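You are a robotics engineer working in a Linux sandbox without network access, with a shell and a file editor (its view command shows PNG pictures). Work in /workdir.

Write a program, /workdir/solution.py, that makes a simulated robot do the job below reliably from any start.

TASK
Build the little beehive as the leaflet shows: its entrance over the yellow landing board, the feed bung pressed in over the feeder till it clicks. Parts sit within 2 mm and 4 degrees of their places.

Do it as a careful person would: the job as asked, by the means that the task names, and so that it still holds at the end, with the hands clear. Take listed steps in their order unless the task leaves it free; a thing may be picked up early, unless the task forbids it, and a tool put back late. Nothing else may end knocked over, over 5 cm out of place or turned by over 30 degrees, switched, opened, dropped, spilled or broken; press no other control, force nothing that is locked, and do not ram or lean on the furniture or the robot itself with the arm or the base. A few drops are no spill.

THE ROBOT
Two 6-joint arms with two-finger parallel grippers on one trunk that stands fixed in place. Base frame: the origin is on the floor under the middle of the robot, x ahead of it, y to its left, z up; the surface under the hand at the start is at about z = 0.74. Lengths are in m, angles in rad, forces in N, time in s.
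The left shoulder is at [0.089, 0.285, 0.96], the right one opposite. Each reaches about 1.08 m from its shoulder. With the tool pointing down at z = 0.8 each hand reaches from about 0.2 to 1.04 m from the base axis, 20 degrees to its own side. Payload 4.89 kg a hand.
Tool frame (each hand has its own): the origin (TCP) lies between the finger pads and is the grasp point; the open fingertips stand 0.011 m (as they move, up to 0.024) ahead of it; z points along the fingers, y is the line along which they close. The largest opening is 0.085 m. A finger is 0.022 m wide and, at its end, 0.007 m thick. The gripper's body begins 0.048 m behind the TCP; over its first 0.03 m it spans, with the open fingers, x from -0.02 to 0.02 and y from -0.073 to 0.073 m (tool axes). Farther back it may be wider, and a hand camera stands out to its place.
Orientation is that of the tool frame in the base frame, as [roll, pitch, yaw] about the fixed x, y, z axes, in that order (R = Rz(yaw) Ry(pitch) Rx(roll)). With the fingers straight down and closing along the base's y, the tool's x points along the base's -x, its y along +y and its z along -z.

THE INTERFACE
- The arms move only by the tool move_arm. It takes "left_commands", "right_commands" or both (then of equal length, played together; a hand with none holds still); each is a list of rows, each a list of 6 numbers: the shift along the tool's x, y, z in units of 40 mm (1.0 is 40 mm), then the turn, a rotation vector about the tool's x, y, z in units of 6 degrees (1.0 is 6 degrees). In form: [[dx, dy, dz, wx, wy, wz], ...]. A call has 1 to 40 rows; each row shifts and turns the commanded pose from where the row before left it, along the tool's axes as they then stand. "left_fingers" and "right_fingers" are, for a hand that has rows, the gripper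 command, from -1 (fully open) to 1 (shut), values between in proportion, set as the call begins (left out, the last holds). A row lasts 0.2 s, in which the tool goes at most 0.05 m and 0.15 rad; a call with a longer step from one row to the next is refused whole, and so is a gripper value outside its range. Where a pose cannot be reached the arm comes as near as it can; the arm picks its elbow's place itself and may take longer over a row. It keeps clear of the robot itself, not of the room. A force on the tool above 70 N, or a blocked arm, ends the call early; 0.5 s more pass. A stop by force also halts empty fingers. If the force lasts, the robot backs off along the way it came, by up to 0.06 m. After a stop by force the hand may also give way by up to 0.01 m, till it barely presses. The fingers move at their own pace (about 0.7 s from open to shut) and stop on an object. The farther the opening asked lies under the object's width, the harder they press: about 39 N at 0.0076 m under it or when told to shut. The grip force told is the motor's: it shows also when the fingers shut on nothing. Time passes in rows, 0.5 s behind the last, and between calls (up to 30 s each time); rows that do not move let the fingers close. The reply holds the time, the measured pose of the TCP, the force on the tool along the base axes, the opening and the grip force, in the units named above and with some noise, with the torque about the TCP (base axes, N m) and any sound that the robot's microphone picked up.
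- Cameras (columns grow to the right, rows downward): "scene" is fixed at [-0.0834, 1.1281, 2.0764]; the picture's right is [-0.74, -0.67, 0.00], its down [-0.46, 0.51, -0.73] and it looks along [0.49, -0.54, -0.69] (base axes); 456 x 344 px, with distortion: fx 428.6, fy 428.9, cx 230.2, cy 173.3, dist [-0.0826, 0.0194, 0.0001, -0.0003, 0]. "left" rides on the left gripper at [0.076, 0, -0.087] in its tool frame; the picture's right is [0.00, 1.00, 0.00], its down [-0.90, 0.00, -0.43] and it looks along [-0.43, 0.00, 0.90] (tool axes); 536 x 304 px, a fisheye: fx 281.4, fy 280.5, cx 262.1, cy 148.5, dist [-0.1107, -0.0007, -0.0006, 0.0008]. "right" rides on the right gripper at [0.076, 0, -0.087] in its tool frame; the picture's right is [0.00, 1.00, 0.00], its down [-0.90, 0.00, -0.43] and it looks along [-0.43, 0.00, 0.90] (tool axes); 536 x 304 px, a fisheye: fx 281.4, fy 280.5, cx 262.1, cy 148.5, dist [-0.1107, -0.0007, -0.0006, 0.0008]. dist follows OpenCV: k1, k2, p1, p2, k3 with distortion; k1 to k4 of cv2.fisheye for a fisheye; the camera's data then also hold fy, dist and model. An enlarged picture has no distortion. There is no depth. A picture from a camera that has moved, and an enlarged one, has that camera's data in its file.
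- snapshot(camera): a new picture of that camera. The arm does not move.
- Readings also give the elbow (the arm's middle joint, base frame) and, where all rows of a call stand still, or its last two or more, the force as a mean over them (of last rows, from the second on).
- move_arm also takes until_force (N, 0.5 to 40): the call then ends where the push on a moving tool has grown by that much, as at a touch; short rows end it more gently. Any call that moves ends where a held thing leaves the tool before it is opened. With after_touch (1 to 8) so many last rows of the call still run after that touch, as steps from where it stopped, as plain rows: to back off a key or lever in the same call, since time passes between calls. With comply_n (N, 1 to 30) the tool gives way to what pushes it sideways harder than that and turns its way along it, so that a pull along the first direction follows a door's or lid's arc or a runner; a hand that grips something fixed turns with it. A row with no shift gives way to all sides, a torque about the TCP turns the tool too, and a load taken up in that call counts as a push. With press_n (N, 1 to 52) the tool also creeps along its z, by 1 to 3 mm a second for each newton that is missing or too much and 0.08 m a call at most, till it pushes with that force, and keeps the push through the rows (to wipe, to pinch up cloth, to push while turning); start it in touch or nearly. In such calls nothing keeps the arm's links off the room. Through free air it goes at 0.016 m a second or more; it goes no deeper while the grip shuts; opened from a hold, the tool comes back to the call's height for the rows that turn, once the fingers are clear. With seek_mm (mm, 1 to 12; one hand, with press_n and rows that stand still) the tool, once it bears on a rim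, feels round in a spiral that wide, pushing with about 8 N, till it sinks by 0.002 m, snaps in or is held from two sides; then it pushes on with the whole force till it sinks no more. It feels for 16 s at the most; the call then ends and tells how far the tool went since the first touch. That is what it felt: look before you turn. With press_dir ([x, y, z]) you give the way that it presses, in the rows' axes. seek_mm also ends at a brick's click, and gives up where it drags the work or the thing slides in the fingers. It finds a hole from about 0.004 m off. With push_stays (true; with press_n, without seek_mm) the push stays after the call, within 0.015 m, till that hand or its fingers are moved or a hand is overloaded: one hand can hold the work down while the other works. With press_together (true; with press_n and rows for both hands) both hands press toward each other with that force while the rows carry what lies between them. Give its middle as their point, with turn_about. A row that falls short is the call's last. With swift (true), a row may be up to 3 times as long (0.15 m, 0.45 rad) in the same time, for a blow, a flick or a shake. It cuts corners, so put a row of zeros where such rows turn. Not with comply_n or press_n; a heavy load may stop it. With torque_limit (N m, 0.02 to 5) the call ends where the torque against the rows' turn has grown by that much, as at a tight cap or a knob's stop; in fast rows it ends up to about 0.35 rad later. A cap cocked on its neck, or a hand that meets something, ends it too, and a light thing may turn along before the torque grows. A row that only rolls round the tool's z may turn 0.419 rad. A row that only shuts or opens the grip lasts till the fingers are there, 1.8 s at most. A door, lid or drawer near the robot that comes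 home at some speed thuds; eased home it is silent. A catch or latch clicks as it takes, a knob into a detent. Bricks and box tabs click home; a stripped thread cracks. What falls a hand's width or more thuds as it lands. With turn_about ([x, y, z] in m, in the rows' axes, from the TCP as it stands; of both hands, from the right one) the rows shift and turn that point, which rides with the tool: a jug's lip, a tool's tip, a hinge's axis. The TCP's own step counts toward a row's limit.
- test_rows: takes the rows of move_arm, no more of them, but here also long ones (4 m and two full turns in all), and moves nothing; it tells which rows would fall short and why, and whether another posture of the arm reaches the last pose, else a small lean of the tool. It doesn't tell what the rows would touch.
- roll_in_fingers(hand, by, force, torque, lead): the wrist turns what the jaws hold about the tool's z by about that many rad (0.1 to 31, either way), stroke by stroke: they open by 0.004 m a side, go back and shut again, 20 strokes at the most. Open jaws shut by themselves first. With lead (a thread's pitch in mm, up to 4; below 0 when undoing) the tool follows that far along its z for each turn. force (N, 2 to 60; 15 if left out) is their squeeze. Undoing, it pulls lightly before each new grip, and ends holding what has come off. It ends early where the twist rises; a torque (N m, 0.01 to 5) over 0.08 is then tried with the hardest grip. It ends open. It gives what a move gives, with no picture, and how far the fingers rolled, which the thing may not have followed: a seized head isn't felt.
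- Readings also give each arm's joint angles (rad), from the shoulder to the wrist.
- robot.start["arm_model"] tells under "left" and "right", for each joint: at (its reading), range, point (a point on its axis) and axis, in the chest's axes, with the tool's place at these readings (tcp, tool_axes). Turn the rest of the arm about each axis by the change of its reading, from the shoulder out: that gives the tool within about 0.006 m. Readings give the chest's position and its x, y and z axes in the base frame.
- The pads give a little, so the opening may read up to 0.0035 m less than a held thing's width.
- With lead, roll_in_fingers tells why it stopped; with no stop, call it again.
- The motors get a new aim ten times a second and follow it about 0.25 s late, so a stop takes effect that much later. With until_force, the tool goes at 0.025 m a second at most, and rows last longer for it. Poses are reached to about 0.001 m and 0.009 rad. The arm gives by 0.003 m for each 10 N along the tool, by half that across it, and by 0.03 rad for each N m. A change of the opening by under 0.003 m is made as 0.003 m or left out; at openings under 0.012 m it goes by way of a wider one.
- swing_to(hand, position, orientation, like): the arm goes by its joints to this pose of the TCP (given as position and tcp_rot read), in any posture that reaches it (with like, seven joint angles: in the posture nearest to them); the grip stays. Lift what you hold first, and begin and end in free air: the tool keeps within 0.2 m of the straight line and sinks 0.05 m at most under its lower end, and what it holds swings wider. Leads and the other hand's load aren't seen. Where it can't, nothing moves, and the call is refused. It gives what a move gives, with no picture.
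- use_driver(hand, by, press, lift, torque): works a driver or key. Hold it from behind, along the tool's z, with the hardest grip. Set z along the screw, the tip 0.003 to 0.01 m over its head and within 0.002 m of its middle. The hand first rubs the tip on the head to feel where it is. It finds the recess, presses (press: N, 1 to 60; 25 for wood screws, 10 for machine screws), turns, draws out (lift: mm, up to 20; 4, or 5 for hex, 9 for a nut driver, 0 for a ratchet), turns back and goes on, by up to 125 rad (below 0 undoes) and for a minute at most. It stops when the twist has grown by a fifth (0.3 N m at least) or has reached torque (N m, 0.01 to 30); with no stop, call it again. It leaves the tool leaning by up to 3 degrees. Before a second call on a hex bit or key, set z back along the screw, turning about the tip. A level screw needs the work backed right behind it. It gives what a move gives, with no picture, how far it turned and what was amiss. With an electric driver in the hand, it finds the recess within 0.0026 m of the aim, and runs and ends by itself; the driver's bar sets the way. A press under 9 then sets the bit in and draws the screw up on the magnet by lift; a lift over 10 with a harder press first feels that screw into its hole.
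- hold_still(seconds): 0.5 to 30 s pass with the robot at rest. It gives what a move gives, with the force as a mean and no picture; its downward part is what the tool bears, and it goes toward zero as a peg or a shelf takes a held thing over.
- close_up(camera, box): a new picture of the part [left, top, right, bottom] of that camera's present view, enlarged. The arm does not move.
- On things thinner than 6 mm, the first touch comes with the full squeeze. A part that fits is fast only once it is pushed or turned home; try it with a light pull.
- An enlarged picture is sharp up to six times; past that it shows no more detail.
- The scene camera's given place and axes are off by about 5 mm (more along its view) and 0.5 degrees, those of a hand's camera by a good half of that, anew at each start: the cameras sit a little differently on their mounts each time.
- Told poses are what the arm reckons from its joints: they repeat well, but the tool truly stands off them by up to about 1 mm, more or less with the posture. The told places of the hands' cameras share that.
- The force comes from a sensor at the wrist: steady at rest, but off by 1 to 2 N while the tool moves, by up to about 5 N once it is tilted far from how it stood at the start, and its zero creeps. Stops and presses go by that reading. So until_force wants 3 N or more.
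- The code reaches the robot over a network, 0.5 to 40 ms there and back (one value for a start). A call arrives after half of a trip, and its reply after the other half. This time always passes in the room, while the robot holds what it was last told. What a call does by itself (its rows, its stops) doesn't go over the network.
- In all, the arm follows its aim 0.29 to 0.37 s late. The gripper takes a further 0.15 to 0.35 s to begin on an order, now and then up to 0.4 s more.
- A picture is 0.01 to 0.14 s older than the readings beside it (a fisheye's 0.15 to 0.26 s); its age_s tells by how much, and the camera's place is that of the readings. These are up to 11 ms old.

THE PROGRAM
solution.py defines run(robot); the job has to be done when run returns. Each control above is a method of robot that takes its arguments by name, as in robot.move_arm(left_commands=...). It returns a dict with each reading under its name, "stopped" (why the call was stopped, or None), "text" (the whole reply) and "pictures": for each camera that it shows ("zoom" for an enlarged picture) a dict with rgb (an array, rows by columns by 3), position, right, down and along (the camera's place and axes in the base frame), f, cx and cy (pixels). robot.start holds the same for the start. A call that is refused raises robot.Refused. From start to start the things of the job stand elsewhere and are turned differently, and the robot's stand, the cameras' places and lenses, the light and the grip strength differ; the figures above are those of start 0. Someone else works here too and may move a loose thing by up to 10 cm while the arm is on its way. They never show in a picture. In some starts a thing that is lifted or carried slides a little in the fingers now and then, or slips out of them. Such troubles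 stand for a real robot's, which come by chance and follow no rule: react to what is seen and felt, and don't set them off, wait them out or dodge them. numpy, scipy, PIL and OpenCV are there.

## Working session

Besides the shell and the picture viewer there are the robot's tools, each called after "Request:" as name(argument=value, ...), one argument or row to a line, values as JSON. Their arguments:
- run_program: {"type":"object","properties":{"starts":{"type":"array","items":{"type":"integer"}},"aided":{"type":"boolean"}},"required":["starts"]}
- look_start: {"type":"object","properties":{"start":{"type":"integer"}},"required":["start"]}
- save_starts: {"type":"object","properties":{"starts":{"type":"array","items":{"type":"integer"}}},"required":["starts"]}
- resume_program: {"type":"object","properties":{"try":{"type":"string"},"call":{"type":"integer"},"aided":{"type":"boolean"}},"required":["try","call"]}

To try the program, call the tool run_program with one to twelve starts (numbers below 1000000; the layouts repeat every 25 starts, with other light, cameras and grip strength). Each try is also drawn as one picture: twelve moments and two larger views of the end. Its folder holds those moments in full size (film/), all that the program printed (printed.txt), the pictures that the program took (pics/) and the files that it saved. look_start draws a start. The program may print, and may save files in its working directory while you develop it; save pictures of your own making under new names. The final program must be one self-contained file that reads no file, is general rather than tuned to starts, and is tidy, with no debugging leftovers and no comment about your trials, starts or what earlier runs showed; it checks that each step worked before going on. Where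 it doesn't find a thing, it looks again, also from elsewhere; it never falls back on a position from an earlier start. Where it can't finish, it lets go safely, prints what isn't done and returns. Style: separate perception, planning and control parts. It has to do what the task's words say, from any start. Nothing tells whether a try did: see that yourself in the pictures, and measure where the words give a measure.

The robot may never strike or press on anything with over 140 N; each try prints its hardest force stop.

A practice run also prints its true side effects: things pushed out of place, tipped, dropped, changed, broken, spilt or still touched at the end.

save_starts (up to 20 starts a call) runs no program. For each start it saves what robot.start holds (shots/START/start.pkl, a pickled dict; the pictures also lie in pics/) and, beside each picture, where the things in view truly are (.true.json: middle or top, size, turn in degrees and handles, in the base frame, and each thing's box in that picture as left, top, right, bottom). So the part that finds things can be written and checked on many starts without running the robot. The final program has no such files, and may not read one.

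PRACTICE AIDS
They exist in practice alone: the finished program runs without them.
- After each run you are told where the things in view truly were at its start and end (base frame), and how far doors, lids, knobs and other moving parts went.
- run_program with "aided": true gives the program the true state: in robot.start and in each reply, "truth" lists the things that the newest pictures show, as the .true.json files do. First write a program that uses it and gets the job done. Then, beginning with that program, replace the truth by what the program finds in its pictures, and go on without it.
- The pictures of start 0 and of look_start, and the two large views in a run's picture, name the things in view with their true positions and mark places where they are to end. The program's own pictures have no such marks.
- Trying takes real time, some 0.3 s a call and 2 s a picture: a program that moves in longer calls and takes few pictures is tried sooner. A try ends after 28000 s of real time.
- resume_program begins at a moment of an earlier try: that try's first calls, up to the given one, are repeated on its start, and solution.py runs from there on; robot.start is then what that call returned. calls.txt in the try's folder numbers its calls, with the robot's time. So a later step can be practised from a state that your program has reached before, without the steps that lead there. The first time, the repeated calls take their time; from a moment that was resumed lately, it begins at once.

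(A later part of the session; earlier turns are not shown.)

```bash
cd /workdir; cat src/31_search.py src/32_scene.py src/40_kinematics.py
```

```text
# ======================================================================================
# Perception: searching an area for a part
# ======================================================================================


def table_tone(views):
    """The usual colour of the table's top in these pictures."""
    spots = np.array(list(itertools.product(np.arange(0.68, 1.0, 0.01), np.arange(-0.5, 0.5, 0.01), [TABLE_Z])))
    tones = np.vstack([sample(view.tones, view.project(spots[view.sees(spots)])[None])[0] for view in views])
    tone = np.median(tones, axis=0)
    for width in (0.1, 0.06, 0.04):
        tone = np.median(tones[np.abs(tones - tone)[:, :2].max(1) < width], axis=0)
    return tone * [1, 1, 0]


class Overlay:
    """Pictures laid over each other on level planes. What stands at a plane's height comes out sharp."""
    CELL = 3 * MM
    LEVEL = 4 * MM
    DIRECTIONS = 12

    def __init__(self, views, low, high, margin=0.14):
        self.views, self.pad = views, int(margin / self.CELL)
        self.origin = np.asarray(low[:2]) - self.pad * self.CELL
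        quarter = np.ceil(((np.asarray(high[:2]) - low[:2]) / self.CELL + 2 * self.pad) / 4).astype(int)
        self.size = 4 * quarter - 2 * self.pad
        self.grid = self.origin + self.CELL * np.indices(4 * quarter).transpose(1, 2, 0)
        self.coarse_grid = self.origin + self.CELL * (4 * np.indices(quarter).transpose(1, 2, 0) + 1.5)
        self.masks = [self._clear_pixels(view) for view in views]
        self.tensors = [self._edge_tensor(view) for view in views]

    @staticmethod
    def _clear_pixels(view):
        mask = np.ascontiguousarray(view.covers(np.indices(view.rgb.shape[1::-1]).T), np.float32)
        for shape, place in view.hidden:
            for low, high in zip(shape.low, shape.high):
                points = apply(place, list(itertools.product(*np.linspace(low, high, 3).T)))
                points = points[apply(inverse(view.camera), points)[:, 2] > 0.01]
                if len(points):
                    cv2.fillConvexPoly(mask, cv2.convexHull(view.project(points).astype(np.int32)), 0)
        return cv2.erode(mask, np.ones((5, 5)))

    def _edge_tensor(self, view):
        scale = view.focal[0] / max(0.1, view.eye[2] - TABLE_Z)
        gx, gy = view.gradients(1.2 * MM * scale)
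        tensor = np.dstack([(gx * gx).sum(2), (gx * gy).sum(2), (gy * gy).sum(2)])
        tensor /= tensor[..., :1] + tensor[..., 2:] + 0.12 ** 2
        return cv2.GaussianBlur(tensor, (0, 0), 1.5 * MM * scale)

    @functools.lru_cache(maxsize=3)
    def _plane(self, level):
        """For each view: where the plane's cells are in the picture, and how much the view counts there."""
        height = TABLE_Z + level * self.LEVEL
        points = np.dstack([self.coarse_grid, np.full(self.coarse_grid.shape[:2], height)])
        pixels, weights = [], []
        for view, mask in zip(self.views, self.masks):
            steepness = abs(view.eye[2] - height) / np.linalg.norm(points - view.eye, axis=2)
            pixels.append(cv2.resize(view.project(points).astype(np.float32), None, fx=4, fy=4))
            weights.append(sample(mask, pixels[-1]) * cv2.resize(steepness.astype(np.float32) ** 6, None, fx=4, fy=4))
        total = sum(weights) + 0.01
        return [(p, w / total) for p, w in zip(pixels, weights)]

    @functools.lru_cache(maxsize=5)
    def _likeness(self, material):
        return [view.likeness(view.tones, material) for view in self.views]

    @functools.lru_cache(maxsize=50)
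    def colour(self, level, material):
        return sum(weight * sample(image, pixels) for image, (pixels, weight) in zip(self._likeness(material), self._plane(level)))

    @functools.lru_cache(maxsize=30)
    def _edges(self, level):
        """Edge strength times the cosine and the sine of twice the direction of the edge's normal."""
        cosine, sine = 0, 0
        for tensor, (pixels, weight) in zip(self.tensors, self._plane(level)):
            a, b, c = cv2.split(sample(tensor, pixels))
            (ux, vx), (uy, vy) = (cv2.split(np.gradient(pixels, axis=k)) for k in (0, 1))
            xx, yy = a * ux * ux + 2 * b * ux * vx + c * vx * vx, a * uy * uy + 2 * b * uy * vy + c * vy * vy
            xy = a * ux * uy + b * (ux * vy + uy * vx) + c * vx * vy
            share = weight * (a + c) / (xx + yy + 1e-9)
            cosine, sine = cosine + share * (xx - yy), sine + share * 2 * xy
        return cosine, sine

    @functools.lru_cache(maxsize=120)
    def edge(self, level, direction):
        cosine, sine = self._edges(level)
        angle = 2 * np.pi * direction / self.DIRECTIONS
        return np.maximum(0, -float(np.cos(angle)) * cosine - float(np.sin(angle)) * sine)

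    def _template(self, shape, rest):
        eye = apply(inverse(rest), [0, 0, 50.0])
        points, tangents = shape.outline(eye)
        tangents = tangents @ rest[:3, :3].T
        level = np.flatnonzero(np.abs(tangents[:, 2]) < 0.7)
        level = level[np.linspace(0, len(level) - 1, min(90, len(level))).astype(int)]
        edges = apply(rest, points[level]), np.arctan2(tangents[level, 1], tangents[level, 0])
        points, materials = shape.patches(eye)
        chosen = []
        for material in np.unique(materials):
            same = np.flatnonzero(materials == material)
            chosen.extend(same[np.linspace(0, len(same) - 1, int(2 * np.sqrt(len(same)))).astype(int)])
        return edges, (apply(rest, points[chosen]), materials[chosen])

    def _gather(self, maps, points):
        total = np.zeros(self.size, np.float32)
        cells = np.clip(self.pad + np.round(points[:, :2] / self.CELL).astype(int), 0, 2 * self.pad)
        for image, (i, j) in zip(maps, cells):
            total += image[i:i + self.size[0], j:j + self.size[1]]
        return total / len(points)

    def candidates(self, shape, rest, yaws, count):
        """The likeliest poses of the shape, lying like `rest` (a pose over the table) but turned by any of yaws."""
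        (edge_points, headings), (patch_points, materials) = self._template(shape, rest)
        edge_levels, patch_levels = (np.round(p[:, 2] / self.LEVEL).astype(int) for p in (edge_points, patch_points))
        for level in np.unique(np.r_[edge_levels, patch_levels]):
            self._edges(level), [self.colour(level, m) for m in materials[patch_levels == level]]
        colours = [self.colour(level, material) for level, material in zip(patch_levels, materials)]
        best, best_yaw = np.zeros(self.size, np.float32), np.zeros(self.size)
        for yaw in yaws:
            directions = np.round((headings + yaw) / np.pi * self.DIRECTIONS).astype(int) % self.DIRECTIONS
            edges = [self.edge(level, direction) for level, direction in zip(edge_levels, directions)]
            score = self._gather(edges, edge_points @ rot_z(yaw).T) * self._gather(colours, patch_points @ rot_z(yaw).T)
            best_yaw[score > best] = yaw
            best = np.maximum(best, score)
        found = []
        for _ in range(count):
            i, j = np.unravel_index(best.argmax(), best.shape)
            if best[i, j] > 0:
                found.append((float(best[i, j]), flat_pose(*self.grid[i + self.pad, j + self.pad], best_yaw[i, j]) @ rest))
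            best[max(0, i - 5):i + 6, max(0, j - 5):j + 6] = 0
        return found


# ======================================================================================
# Perception: where everything is
# ======================================================================================

WORK_AREA = np.array([0.54, -0.68]), np.array([1.2, 0.68])
WALL_BEYOND_TABLE = 0.1
GOOD_MATCH = 0.22


class Thing:
    """A part or an obstacle. A part is `loose` until it is `built` into the hive.
    A `lost` thing has to be looked for."""

    def __init__(self, kind, place=None):
        self.kind, self.shape, self.pose = kind, copy.copy(kind.shape), place
        self.built, self.lost = False, place is None

    @property
    def loose(self):
        return bool(self.kind.grips) and not self.built


def match(shape, place, views):
    """How well the pictures show the shape at this pose; GOOD_MATCH or more where they do."""
    return edge_quality(shape, place, views) * np.sqrt(colour_match(shape, place, views))


def fit_resting(kind, shape, start, views, leeway=STANDING):
    """Fits a part that rests on the table or on something. One that doesn't stand upright may also lean."""
    if tilt_of(start) > 20 * DEG:
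        axes = rot_z(yaw_of(start))
        return fit_pose(shape, start, views, leeway_of((7, 7, 5), (12, 5, 8)), axes=axes)
    return fit_pose(shape, start, views, leeway * [1, 1, 1, 1, 1, 0.01 if kind.turns == ROUND else 1], start[:3, 3])


def plainest(shape, places, views):
    """The match and the pose of the first of the places, unless a later one shows clearly better."""
    best = (-np.inf, None)
    for place in places:
        quality = match(shape, place, views)
        if quality > 1.07 * best[0] + 0.025:
            best = (quality, place)
    return best


def refit(kind, shape, start, views):
    """Fits a resting part near where it was or else a little way off. Returns the match and the pose."""
    return plainest(shape, [fit_resting(kind, shape, start, views, leeway) for leeway in (STANDING_NEAR, STANDING)], views)


def stands_in(rack, shape, place):
    return tilt_of(place) < 10 * DEG and gap(RACK, rack.pose, shape, place) < MM and height_over_table(shape, place) < 0.012


def clearest(views, shape, place, count=3):
    """The views that show most of the shape, and from the most nearly above."""
    corners = apply(place, shape.corners)
    ranked = sorted(views, key=lambda view: view.slant(corners.mean(0)) - view.sees(corners, skip=shape).mean())
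    return [view for view in ranked[:count] if view.sees(corners, skip=shape).any()]


class Scene:
    """The things on the table as last seen, the table's outline and the wall on the right."""

    def __init__(self):
        self.things = []
        self.table = None
        self.wall_y = -np.inf

    def of(self, kind):
        return [thing for thing in self.things if thing.kind is kind]

    @property
    def known(self):
        return [thing for thing in self.things if thing.built or not thing.lost]

    def veil(self, views):
        """Tells the views what may hide something in them."""
        for view in views:
            view.hidden = view.hidden[:1] + [(thing.shape, thing.pose) for thing in self.known]
        return views

    def is_free(self, shape, place):
        return all(gap(shape, place, other.shape, other.pose, 0) > -4 * MM for other in self.known if other.shape is not shape)

    def search(self, kind, shape, overlay, rests, count=4):
        """How well the overlay's views show the shape at the best pose, and that pose.
        For each way to rest, up to `count` likely places are tried."""
        yaws = np.arange(0, 360 / kind.turns, 5) * DEG
        best = (0.0, None)
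        for rest in rests:
            upright = tilt_of(rest) < 20 * DEG
            turned = yaws[:1] if upright and kind.turns == ROUND else yaws if upright else np.arange(72) * 5 * DEG
            guesses = (guess for _, guess in overlay.candidates(shape, rest, turned, 4 * count) if self.is_free(shape, guess))
            for guess in itertools.islice(guesses, count):
                views = clearest(overlay.views, shape, guess)
                for start in [guess, half_turned(shape, guess)][:2 if kind.turns == 1 else 1] if views else []:
                    place = fit_resting(kind, shape, start, views)
                    best = max(best, (match(shape, place, views), place), key=lambda entry: entry[0])
                if best[0] > 1.5 * GOOD_MATCH:
                    return best
        return best

    def update(self, thing, views, reach=0.0):
        """Fits a resting thing anew, and looks for it up to `reach` from there. Tells whether it was found."""
        quality, place = refit(thing.kind, thing.shape, thing.pose, self.veil(views))
        if reach and quality < 1.5 * GOOD_MATCH:
            middle = apply(thing.pose, thing.shape.centre)[:2]
            overlay = Overlay(views, middle - reach, middle + reach)
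            other, elsewhere = self.search(thing.kind, thing.shape, overlay, thing.kind.rests[:1])
            if other > 1.15 * quality:
                quality, place = other, min(thing.kind.alike(elsewhere), key=lambda p: turn_between(p, thing.pose))
        dbg_fit('update', thing, place, views, quality) #DEBUG
        if quality > GOOD_MATCH:
            self.shift(thing, place)
        return quality > GOOD_MATCH

    def shift(self, thing, place):
        """Takes the thing's new pose over, also for what is built together with it."""
        change = place @ inverse(thing.pose)
        for other in self.things:
            if other is thing or (other.built and thing.built):
                other.pose = change @ other.pose

    def take_stock(self, views):
        """Calibrates the cameras on pictures of the whole table and finds the things in them."""
        for hand in HANDS:
            own = [view for view in views if view.hand == hand]
            locate_camera(own)
            own[0].source.table_tone = table_tone(own)
        self.things = []
        overlay = Overlay(self.veil(views), *WORK_AREA)
        standing = []
        for kind in (HIVE_BODY, HIVE_ROOF, CROWN_BOARD, HIVE_FLOOR, MESH_SCREEN, FONDANT_FEEDER, FRAME_RACK):
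            shape = FULL_RACK if kind is FRAME_RACK else kind.shape
            guesses = overlay.candidates(shape, kind.rests[0], np.arange(0, 360 / kind.turns, 5) * DEG, 6)
            standing += [[shape, guess] for _, guess in guesses if all(gap(shape, guess, *other) > -0.01 for other in standing)][:1]
        calibrate(standing, views)

        overlay = Overlay(views, *WORK_AREA)
        self.things = [Thing(kind) for kind in (HIVE_BODY, HIVE_ROOF, CROWN_BOARD, HIVE_FLOOR)]
        for thing in self.things:
            self.locate(thing, overlay, count=2)
        self.veil(views)
        quality, rack = self.search(FRAME_RACK, FULL_RACK, overlay, FRAME_RACK.rests)
        if quality < 0.6 * GOOD_MATCH:
            self.things = []
            return False
        self.things += [Thing(FRAME_RACK, rack)] + [Thing(kind, rack @ pose([x * MM, 0, RACK_BED * MM])) for kind, x in RACK_SLOTS]
        for kind in (FONDANT_FEEDER, MESH_SCREEN, FEED_BUNG, CELL_PLUG, ENTRANCE_SLIDE, BUNG_BLOCK):
            self.things.append(Thing(kind))
            self.locate(self.things[-1], overlay, count=3)
        behind = Overlay(views, np.array([0.9, -0.5]), np.array([1.18, 0.5]), 0.23)
        feet = behind.candidates(LEAFLET_FOOT, np.eye(4), np.arange(-20, 21, 2) * DEG, 6)
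        self.things += [Thing(LEAFLET_STAND, foot) for _, foot in feet if self.is_free(LEAFLET, foot)][:1]
        self.table = self._table_outline(overlay)
        self.wall_y = self.table[:, 0, 1].min() - WALL_BEYOND_TABLE
        return True

    def locate(self, thing, overlay, better_than=0.6 * GOOD_MATCH, count=4):
        """Searches the overlay for a thing that stands by itself."""
        self.veil(overlay.views)
        quality, place = self.search(thing.kind, thing.shape, overlay, thing.kind.rests, count)
        dbg(f'  locate {thing.kind.name} q{quality:.2f} (needs {better_than:.2f})', None if place is None else place[:3, 3].round(3)) #DEBUG
        if quality > better_than:
            thing.pose, thing.lost, thing.built = place, False, False

    def revise(self, views):
        """Checks the things against new pictures of the whole table, and searches for those that aren't where they were."""
        overlay = Overlay(self.veil(views), *WORK_AREA)
        floor, rack = self.of(HIVE_FLOOR)[0], self.of(FRAME_RACK)[0]
        if floor.built:
            self._revise_group(floor, [thing for thing in self.things if thing.built], overlay)
        self._revise_group(rack, [thing for thing in self.known if stands_in(rack, thing.shape, thing.pose)], overlay)
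        for thing in sorted(self.things, key=lambda thing: thing.lost):
            if thing.kind in (LEAFLET_STAND, FRAME_RACK) or (thing.built and not thing.lost):
                continue
            quality = 0.0
            if thing in self.known:
                quality, place = refit(thing.kind, thing.shape, thing.pose, clearest(self.veil(views), thing.shape, thing.pose))
                thing.pose = place if quality > GOOD_MATCH and not thing.built else thing.pose
            if quality < GOOD_MATCH:
                self.locate(thing, overlay, GOOD_MATCH + quality / 2 if thing in self.known else 0.6 * GOOD_MATCH)
            thing.lost = thing not in self.known

    def _revise_group(self, base, members, overlay):
        """Finds things anew that move together with their base."""
        whole = joined([(thing.shape, (inverse(base.pose) @ thing.pose)[:3, 3] / MM) for thing in members])
        everything, self.things = self.things, [thing for thing in self.things if thing not in members]
        quality, place = refit(base.kind, whole, base.pose, clearest(self.veil(overlay.views), whole, base.pose))
        if quality < GOOD_MATCH:
            other, elsewhere = self.search(base.kind, whole, overlay, [np.eye(4)])
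            quality, place = (other, elsewhere) if other > 1.3 * quality else (quality, place)
        self.things, base.lost = everything, False
        dbg(f'  group {base.kind.name} q{quality:.2f} moved', ((place - base.pose)[:3, 3] / MM).round(1)) #DEBUG
        if quality > 0.8 * GOOD_MATCH:
            change = place @ inverse(base.pose)
            for thing in members:
                thing.pose = change @ thing.pose

    def _table_outline(self, overlay):
        """The convex outline of the things and of the bare top around them."""
        bare = cv2.GaussianBlur(overlay.colour(0, "table"), (0, 0), 1.5) > 0.45
        bare = cv2.morphologyEx(bare.astype(np.uint8), cv2.MORPH_OPEN, np.ones((7, 7)))
        corners = np.vstack([apply(thing.pose, thing.shape.corners)[:, :2] for thing in self.known])
        among = np.zeros_like(bare)
        cv2.fillConvexPoly(among, cv2.convexHull(((corners - overlay.origin) / overlay.CELL)[:, ::-1].astype(np.int32)), 1)
        _, labels = cv2.connectedComponents(bare)
        top = np.isin(labels, labels[(among & bare) > 0])
        return cv2.convexHull(np.vstack([corners, overlay.grid[top]]).astype(np.float32))

    def on_table(self, shape, place, margin=0.0):
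        return all(cv2.pointPolygonTest(self.table, (float(x), float(y)), True) > margin
                   for x, y, _ in apply(place, shape.corners))


def half_turned(shape, place):
    """The pose turned half way round about the upright through the shape's middle, or its origin if it stands."""
    pivot = place[:3, 3] if tilt_of(place) < 20 * DEG else apply(place, shape.centre)
    return nudged(place, np.array([0, 0, 0, 0, 0, np.pi]), pivot)


# ======================================================================================
# Planning: reach, clearance, grips and paths
# ======================================================================================

SIDE = {"left": 1, "right": -1}
ARM_SPAN = 0.817
WRIST_ROLL_RANGE = 3.0


def other_hand(hand):
    return HANDS[1 - HANDS.index(hand)]


def arm_base(hand):
    return np.array([0.06, SIDE[hand] * 0.42, 0.96])


def arm_posture(hand, tool):
    """For a tool pose: the distance from shoulder to wrist, the wrist's swing and roll, and where
    the wrist's housings are."""
    side, along = SIDE[hand], tool[:3, 2]
    base = arm_base(hand)
    centre = tool[:3, 3] - 0.242 * along - base
    heading = np.arctan2(centre[1], centre[0]) + side * np.arcsin(min(1, 0.134 / np.hypot(*centre[:2])))
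    ahead, across = np.array([np.cos(heading), np.sin(heading), 0]), np.array([-np.sin(heading), np.cos(heading), 0])
    link = unit(np.cross(along, across))
    wrist = centre - 0.1 * link
    swing = np.arccos(np.clip(-side * along @ across, -1, 1))
    roll = -side * np.arctan2(np.cross(-link, tool[:3, 0]) @ along, -link @ tool[:3, 0])
    housings = base + np.array([wrist, wrist + side * 0.13 * across])
    return np.hypot(wrist @ ahead, wrist[2]), swing, roll, housings


def strain(hand, tool):
    """0 for an easy pose of the arm, growing towards its limits, infinite beyond them."""
    span, swing, roll, housings = arm_posture(hand, tool)
    if (span > ARM_SPAN - 0.003 or span < 0.25 or abs(swing - np.pi / 2) > 1.1 or abs(roll) > WRIST_ROLL_RANGE
            or housings[:, 2].min() < TABLE_Z + 0.1):
        return np.inf
    return (max(0, span - 0.76) / 0.04) ** 2 + (max(0, abs(roll) - 2.4) / 0.5) ** 2 + (swing - np.pi / 2) ** 2


def glide(hand, start, end, step=0.04, turn_step=0.12):
    """Poses along the straight line, rolling the way round that the wrist's range allows."""
    twist = 0.0
    rolls = np.unwrap([arm_posture(hand, blend(start, end, s))[2] for s in np.linspace(0, 1, 9)])
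    if abs(rolls[-1]) > np.pi and abs(rolls[-1] - rolls[0]) > 0.3:
        twist = SIDE[hand] * np.sign(rolls[-1]) * 2 * np.pi
    probe = [blend(start, end, s) @ pose(rotation=rot_z(s * twist)) for s in np.linspace(0, 1, 13)]
    turn = 12 * max(turn_between(a, b) for a, b in zip(probe, probe[1:]))
    count = max(1, int(np.ceil(max(distance(start, end) / step, turn / turn_step))))
    return [blend(start, end, s) @ pose(rotation=rot_z(s * twist)) for s in np.arange(1, count + 1) / count]


def inward(hand, point):
    """The level direction from the point to the arm's base."""
    return unit((arm_base(hand) - point) * [1, 1, 0])


def backed(tool, length):
    """The tool pose drawn back along the fingers."""
    return tool @ pose([0, 0, -length])
```

```bash
cd /workdir; cat src/41_planner.py src/50_arms.py
```

```text
WRIST_HOUSING = Shape([(-55, 55, -55, 55, -55, 55, "hand")])
HIVE_SPACE = Shape([(-97, 97, -67, 67, 0, 160, "wood"), (-91.5, -7.5, -105, -67, 0, 100, "wood")])
PARKED = {hand: pose([0.48, SIDE[hand] * 0.36, 1.08], TOOL_DOWN) for hand in HANDS}
LET_GO = 4 * MM
LIFT_OFF = 25 * MM


@dataclasses.dataclass
class Move:
    """Taking a thing with a hand and a grip, and letting go of it `drop` above the goal."""
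    hand: str
    grip: Grip
    goal: np.ndarray
    cost: float = 0.0
    drop: float = 0.0


class Planner:
    """Chooses grips, places and paths that the arms reach and that touch nothing in the scene."""

    def __init__(self, scene):
        self.scene = scene
        self.site = None
        self.immovable = []

    def clearance(self, shape, place, without=None, enough=0.05):
        """How far the shape is from the wall and from all things but one."""
        things = [gap(other.shape, other.pose, shape, place, enough) for other in self.scene.known if other is not without]
        return min(things + [apply(place, shape.corners)[:, 1].min() - self.scene.wall_y])

    def hand_clearance(self, hand, tool, opening, without=None):
        """How far the hand and its wrist are from everything, the other hand at its parking place included."""
        shape = hand_shape(opening)
        housings = [self.clearance(WRIST_HOUSING, pose(point)) for point in arm_posture(hand, tool)[3]]
        parked = gap(hand_shape(0.085), PARKED[other_hand(hand)], shape, tool) - 0.03
        return min(self.clearance(shape, tool, without), parked, *housings)

    def access(self, hand, thing, place, grip, opening, rise=LIFT_OFF):
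        """The cost of holding the thing at the place: of reaching it, and of moving straight up from there."""
        tool = place @ grip.tool
        cost = max(strain(hand, tool), strain(hand, shifted(tool, rise * UP)), strain(hand, backed(tool, 0.08)))
        shut, opened = hand_shape(grip.width), hand_shape(opening)
        if (cost == np.inf or min(height_over_table(shape, tool) for shape in (shut, opened)) < 1.5 * MM
                or gap(thing.shape, place, opened, tool) < 0 or gap(thing.shape, place, shut, tool) < -MM):
            return np.inf
        least = np.inf
        checks = [(backed(tool, d), opening) for d in (0, 0.015, 0.035, 0.07)]
        for check, width in checks + [(tool, grip.width), (shifted(tool, rise * UP), grip.width)]:
            least = min(least, self.hand_clearance(hand, check, width, thing))
            if least < 0.8 * MM:
                return np.inf
        return cost + 2 * max(0, 1 - least / (8 * MM))

    def pickups(self, thing, balanced=True):
        """The hands and grips that can take the thing where it is, with their costs."""
        options = [(grip.cost + self.access(hand, thing, thing.pose, grip, grip.opening, LIFT_OFF if balanced else 0), hand, grip)
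                   for hand in HANDS for grip in thing.kind.grips if grip.balanced or not balanced]
        return sorted((option for option in options if option[0] < np.inf), key=lambda option: option[0])

    def put_down(self, hand, thing, grip, goals, step=None):
        """The best way to put the thing, held in the grip, at one of the goals; None if there is none."""
        depth, most = (step.depth * MM + 0.01, step.drop * MM) if step else (LIFT_OFF, 0)
        for drop in np.arange(0, most + 1e-6, MM):
            costs = [self.access(hand, thing, shifted(goal, drop * UP), grip, grip.width + LET_GO, depth - drop)
                     + 0.2 * turn_between(thing.pose, goal) for goal in goals]
            if min(costs) < np.inf:
                return Move(hand, grip, goals[int(np.argmin(costs))], min(costs) + 100 * drop, drop)
        return None

    def transfer(self, thing, goals, step=None, pickups=None):
        """The best way for one hand to bring the thing to one of the goals; None if there is none."""
        best = None
        for cost, hand, grip in self.pickups(thing) if pickups is None else pickups:
            if best and cost >= best.cost:
                break
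            move = self.put_down(hand, thing, grip, goals, step)
            if move and (not best or cost + move.cost < best.cost):
                best = dataclasses.replace(move, cost=cost + move.cost)
        return best

    def route(self, hand, start, end, opening, load=None, in_hand=None):
        """Waypoints of a low, clear path from start to end; None if there is none."""
        def is_clear(a, b, margin):
            for tool in [a] + glide(hand, a, b, 0.02, 0.1):
                if strain(hand, tool) == np.inf or self.hand_clearance(hand, tool, opening, load) < margin:
                    return False
                if load and min(self.clearance(load.shape, tool @ in_hand, load),
                                height_over_table(load.shape, tool @ in_hand)) < margin:
                    return False
            return True

        def above(tool, rise):
            for pull in (0, 0.02, 0.04, 0.07, 0.1):
                top = shifted(tool, rise * UP + pull * inward(hand, tool[:3, 3]))
                if strain(hand, top) < np.inf and (pull == 0 or is_clear(tool, top, 2 * MM)):
                    return top
            return None

        rises = (0, 0.02, 0.045, 0.075, 0.11, 0.15, 0.2)
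        firsts, lasts = ([(rise, above(tool, rise)) for rise in rises] for tool in (start, end))
        for margin in (15 * MM, 6 * MM) if load else (40 * MM, 15 * MM, 6 * MM):
            firsts_clear, lasts_clear = ([(rise, top) for rise, top in tops if top is not None and is_clear(top, top, margin)]
                                         for tops in (firsts, lasts))
            for (_, a), (_, b) in sorted(itertools.product(firsts_clear, lasts_clear), key=lambda pair: pair[0][0] + pair[1][0]):
                middle = blend(a, b, 0.5)
                for via in ([], [shifted(middle, 0.08 * inward(hand, middle[:3, 3]))]):
                    if all(is_clear(p, q, margin) for p, q in zip([a] + via, via + [b])):
                        return [a] + via + [b, end]
        return None

    def viewpoint(self, hand, thing, tool, opening):
        """A pose behind the tool pose from which the hand's camera has the thing in view."""
        far = backed(tool, 0.08 + 0.4 * thing.shape.radius)
        fine = strain(hand, far) < np.inf and self.hand_clearance(hand, far, opening) > 10 * MM
        return far if fine else backed(tool, 0.08)

    def side_view(self, hand, thing, viewpoint, opening):
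        """A pose beside the viewpoint from which little of the thing is hidden; None if there is none."""
        points, options = apply(thing.pose, thing.shape.edges[0][::5]), []
        for aside, back in itertools.product((0.09, -0.09), (0.0, 0.04)):
            tool = viewpoint @ pose([0, aside, -back])
            if strain(hand, tool) < np.inf and self.hand_clearance(hand, tool, opening) > 20 * MM:
                eye = (tool @ CAMERA_IN_TOOL)[:3, 3]
                hidden = [other.shape.hides(*(apply(inverse(other.pose), p) for p in (points, eye)))
                          for other in self.scene.known if other is not thing]
                options.append((np.any(hidden, axis=0).mean() + back + 0.05 * strain(hand, tool), tool))
        return min(options, key=lambda option: option[0])[1] if options else None

    def press_pose(self, hand, point):
        """The easiest pose in which shut fingers touch the point from above; None if there is none."""
        options = []
        for tilt, yaw in itertools.product((0, 15 * DEG), np.arange(0, 360, 30) * DEG):
            tool = pose(point, rot(tilt * np.cross(inward(hand, point), -UP)) @ rot_z(yaw) @ TOOL_DOWN)
            tool = backed(tool, fingertip_ahead(0))
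            tool[2, 3] += point[2] - TABLE_Z - height_over_table(hand_shape(0), tool)
            options.append((max(strain(hand, shifted(tool, rise * UP)) for rise in (0, 0.04)) + 10 * tilt + 0.1 * abs(wrap(yaw)), tool))
        cost, tool = min(options, key=lambda option: option[0])
        return tool if cost < np.inf else None

    def choose_site(self):
        """Where to build: a place that both arms reach easily and from which little has to be cleared."""
        floor = self.scene.of(HIVE_FLOOR)[0]
        key_points = np.array([(-62, 0, 0), (65, 0, 0), (-49.5, -90, 0), (0, 61, 0), (0, -61, 0)]) * MM
        places = [flat_pose(x, y, yaw * DEG) for x in np.arange(0.68, 0.87, 0.02) for y in np.arange(-0.14, 0.17, 0.02)
                  for yaw in range(0, 360, 15)]
        options = []
        for place in [floor.pose] + places:
            farthest = max(np.linalg.norm((apply(place, key_points) - arm_base(hand))[:, :2], axis=1).max() for hand in HANDS)
            if farthest < 0.9 and (place is floor.pose or self.scene.on_table(FLOOR, place, 5 * MM)):
                cost = (max(0, farthest - 0.83) / 0.05) ** 2 + 0.3 * turn_between(place, floor.pose)
                options.append((cost + (-2 if place is floor.pose else 0) + self._crowding(place, floor), place))
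        pickups, best = self.pickups(floor), (np.inf, None)
        for cost, place in sorted(options, key=lambda option: option[0])[:60]:
            if cost < best[0] and place is not floor.pose:
                cost += min([c + strain(hand, place @ grip.tool) for c, hand, grip in pickups], default=np.inf) / 2
            best = min(best, (cost, place), key=lambda option: option[0])
        return best[1]

    def _crowding(self, site, floor):
        cost = 0.0
        for other in self.scene.known:
            apart = gap(other.shape, other.pose, HIVE_SPACE, site) if other is not floor else 1.0
            if apart >= self.room_needed(other):
                cost += 0.7 * max(0, 1 - apart / 0.05)
            elif not other.loose or other.kind in (WAX_FRAME, DIVISION_BOARD) or other in self.immovable:
                return np.inf
            else:
                cost += 3 if other.kind in (MESH_SCREEN, FONDANT_FEEDER) else 6
        return cost

    @staticmethod
    def room_needed(thing):
        """How far the thing has to be from the hive, for the hive to be built and the thing to be taken."""
        return 35 * MM if thing.shape.radius < 0.05 else 14 * MM

    def in_the_way(self):
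        return [thing for thing in self.scene.known if thing.loose and thing.kind is not HIVE_FLOOR
                and gap(thing.shape, thing.pose, HIVE_SPACE, self.site) < self.room_needed(thing) - 3 * MM]

    def spots(self, thing, rotation):
        """Free places on the table for the thing, lying turned like this, the handiest first."""
        options, level = [], lying(thing.shape, rotation)
        for x, y in itertools.product(np.arange(0.62, 0.96, 0.025), np.arange(-0.6, 0.61, 0.025)):
            for yaw in np.arange(0, 2 * np.pi / thing.kind.turns - 1e-6, np.pi / 4):
                place = flat_pose(x, y, yaw) @ level
                reach = min(np.linalg.norm((place[:3, 3] - arm_base(hand))[:2]) for hand in HANDS)
                options.append((2 * distance(place, thing.pose) + (max(0, reach - 0.8) / 0.05) ** 2 + 0.1 * abs(wrap(yaw)), place))
        for room in (40 * MM, 20 * MM):
            for _, place in sorted(options, key=lambda option: option[0]):
                if (self.scene.on_table(thing.shape, place, 10 * MM) and self.clearance(thing.shape, place, thing, room) > room
                        and (self.site is None or gap(thing.shape, place, HIVE_SPACE, self.site) > room + 15 * MM)):
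                    yield place

    def set_aside(self, thing, then=None):
        """A move that puts the thing on a free spot at which `then` holds; None if there is none."""
        pickups = self.pickups(thing)
        for spot in itertools.islice(self.spots(thing, thing.pose[:3, :3]), 150 if pickups else 0):
            move = self.transfer(thing, [spot], pickups=pickups)
            if move and self._holds_at(thing, spot, then or (lambda: self.pickups(thing))):
                return move
        return None

    def way_down(self, hand, thing, grip, origin):
        """A move that puts a held thing back where it came from, or else on a free spot; None if there is none."""
        back = [origin] if height_over_table(thing.shape, origin) < 2 * MM and self.clearance(thing.shape, origin, thing) > 2 * MM else []
        spots = [itertools.islice(self.spots(thing, rest[:3, :3]), 60) for rest in thing.kind.rests]
        return next(filter(None, (self.put_down(hand, thing, grip, [spot]) for spot in itertools.chain(back, *spots))), None)

    @staticmethod
    def _holds_at(thing, place, condition):
        origin, thing.pose = thing.pose, place
        try:
            return bool(condition())
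        finally:
            thing.pose = origin

    def drag(self, thing):
        """A straight pull over the table that brings a far thing to where it can be lifted; None if there is none."""
        best = None
        pickups = self.pickups(thing, balanced=False)
        for side, heading in itertools.product(HANDS, np.arange(-60, 61, 15) * DEG):
            way = rot_z(heading) @ inward(side, thing.pose[:3, 3])
            least = min(8 * MM, self.clearance(thing.shape, thing.pose, thing) - MM)
            for length in np.arange(0.02, 0.21, 0.02):
                goal = shifted(thing.pose, length * way)
                if self.clearance(thing.shape, goal, thing) < least:
                    break
                lifting = self._lifting_cost(thing, goal) + 8 * length
                for cost, hand, grip in pickups[:4]:
                    if cost / 2 + lifting < (best.cost if best else np.inf):
                        if self.access(hand, thing, goal, grip, grip.opening, 0) < np.inf:
                            best = Move(hand, grip, goal, cost / 2 + lifting)
        return best

    def _lifting_cost(self, thing, place):
        return min(grip.cost + strain(hand, shifted(place @ grip.tool, 0.05 * UP))
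                   for hand in HANDS for grip in thing.kind.grips if grip.balanced)

    def hand_over(self, thing, goals, step):
        """Two moves that meet in the air: one hand takes the thing, the other takes it over and puts it
        at a goal. None if there are none."""
        takings = self.pickups(thing)
        placings = [self.put_down(hand, thing, grip, goals, step) for hand in HANDS for grip in thing.kind.grips if grip.balanced]
        pairs = [(cost + second.cost + second.grip.cost, hand, grip, second)
                 for cost, hand, grip in takings for second in placings if second and second.hand != hand]
        best = (np.inf, None)
        for cost, hand, grip, second in sorted(pairs, key=lambda pair: pair[0]):
            if cost >= best[0]:
                break
            if gap(hand_shape(grip.opening), grip.tool, hand_shape(second.grip.opening), second.grip.tool) > 5 * MM:
                effort, place = self.meeting_place(hand, grip, second.grip, thing)
                if cost + effort < best[0]:
                    best = (cost + effort, (Move(hand, grip, place, cost + effort), second))
        return best[1]

    def meeting_place(self, giver, given, taken, thing):
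        """The easiest pose of the thing at which both hands hold it, and its cost."""
        a, b = given.tool[:3, 2], taken.tool[:3, 2]
        if abs(a @ b) > 0.8:
            return np.inf, None
        down, across = unit(a + b), unit(a - b)
        own = np.c_[np.cross(across, down), across, down]
        toward = np.array([0, -SIDE[giver], 0])
        facing = np.c_[np.cross(toward, -UP), toward, -UP] @ own.T
        options = []
        for height, yaw, pitch in itertools.product((0.2, 0.28), (0, -20, 20), (0, -20)):
            rotation = rot_z(yaw * DEG) @ rot_y(pitch * DEG) @ facing
            place = pose(np.array([0.66, 0, TABLE_Z + height]) - rotation @ thing.shape.centre, rotation)
            cost = height + 0.005 * (abs(yaw) + abs(pitch))
            for hand, grip in ((giver, given), (other_hand(giver), taken)):
                for tool in (place @ grip.tool, backed(place @ grip.tool, 0.08)):
                    cost += strain(hand, tool) / 4 if self.hand_clearance(hand, tool, grip.opening, thing) > 0.02 else np.inf
            options.append((cost, place))
        return min(options, key=lambda option: option[0])


# ======================================================================================
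# Control: the arms
# ======================================================================================

WIDEST = 0.085


def rows_through(poses):
    steps = [inverse(a) @ b for a, b in zip(poses, poses[1:])]
    return [np.r_[s[:3, 3] / 0.04, rot_vector(s[:3, :3]) / (6 * DEG)].tolist() for s in steps]


class Arms:
    """The robot's calls in terms of poses."""

    def __init__(self, robot):
        self.robot, self.state = robot, robot.start
        self.cameras = {hand: Camera() for hand in HANDS}
        self.aim = {hand: self.tool(hand) for hand in HANDS}
        self.settled = True
        self.clicks = 0

    def tool(self, hand):
        return pose(self.state[hand + "_position"], Rotation.from_euler("xyz", self.state[hand + "_tcp_rot"]).as_matrix())

    def opening(self, hand):
        return self.state[hand + "_opening"]

    def force(self, hand):
        return np.array(self.state[hand + "_force"])

    def follow(self, paths, widths=None, **options):
        """Plays a list of poses for each hand in paths. Returns why it was stopped, or None."""
        count = max(map(len, paths.values()))
        paths = {hand: poses + poses[-1:] * (count - len(poses)) for hand, poses in paths.items()}
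        options.update({hand + "_fingers": float(np.clip(1 - 2 * width / WIDEST, -1, 1))
                        for hand, width in (widths or {}).items()})
        for first in range(0, count, 40):
            chunk = {hand: [self.aim[hand]] + poses[first:first + 40] for hand, poses in paths.items()}
            self.state = self.robot.move_arm(**{hand + "_commands": rows_through(poses)
                                                for hand, poses in chunk.items()}, **options)
            self.settled = False
            self.clicks += any(sound in str(self.state.get("heard")) for sound in ("snap", "click"))
            dbg_call(self, chunk, options) #DEBUG
            for hand, poses in chunk.items():
                self._update_aim(hand, poses)
            if self.state["stopped"]:
                break
        return self.state["stopped"]

    def _update_aim(self, hand, poses):
        """Keeps track of the commanded pose, from which the next rows count."""
        tool, aim = self.tool(hand), poses[-1]
        if self.state["stopped"]:
            passed = [blend(a, b, s) for a, b in zip(poses, poses[1:]) for s in np.linspace(0, 1, 21)]
            aim = min(passed, key=lambda p: distance(p, tool) + 0.05 * turn_between(p, tool))
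        pressing = np.linalg.norm(self.force(hand)) > 7
        if not pressing and (distance(aim, tool) > 2 * MM or turn_between(aim, tool) > 0.014):
            aim = tool
        self.aim[hand] = aim

    def move(self, hand, *targets, step=0.04, width=None, **options):
        """Goes through the targets on straight lines."""
        poses = [self.aim[hand]]
        for target in targets:
            if len(poses) == 1 or distance(poses[-1], target) + turn_between(poses[-1], target) > 1e-6:
                poses += poses[1:][-1:] + glide(hand, poses[-1], target, step, min(0.12, max(4 * step, 0.03)))
        return self.follow({hand: poses[1:]}, None if width is None else {hand: width}, **options)

    def move_both(self, targets, width=None):
        return self.follow({hand: glide(hand, self.aim[hand], target) for hand, target in targets.items()},
                           width and dict.fromkeys(targets, width))

    def set_fingers(self, hand, width):
        self.follow({hand: [self.aim[hand]] * 2}, {hand: width})
        return self.opening(hand)

    def rest(self, seconds=0.5):
        self.state = self.robot.hold_still(seconds=seconds)
        self.settled = True

    def picture(self, hand, points=None):
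        """A picture from the hand's camera, enlarged to the points if there are any."""
        if not self.settled:
            self.rest()
        blank = self._view(hand, self.robot.start["pictures"][hand])
        rows, columns = blank.rgb.shape[:2]
        low, high = np.zeros(2), np.array([columns, rows])
        if points is not None:
            pixels = blank.project(points)
            low = np.clip(pixels.min(0) - 6, 0, high - 60)
            high = np.clip(pixels.max(0) + 6, low + 60, high)
        if high[0] - low[0] > rows:
            picture = self.robot.snapshot(camera=hand)["pictures"][hand]
        else:
            picture = self.robot.close_up(camera=hand, box=[int(v) for v in np.r_[low, high]])["pictures"]["zoom"]
        return self._view(hand, picture)

    def _view(self, hand, picture):
        return View(picture, self.cameras[hand], hand, self.tool(hand), self.opening(hand))
```

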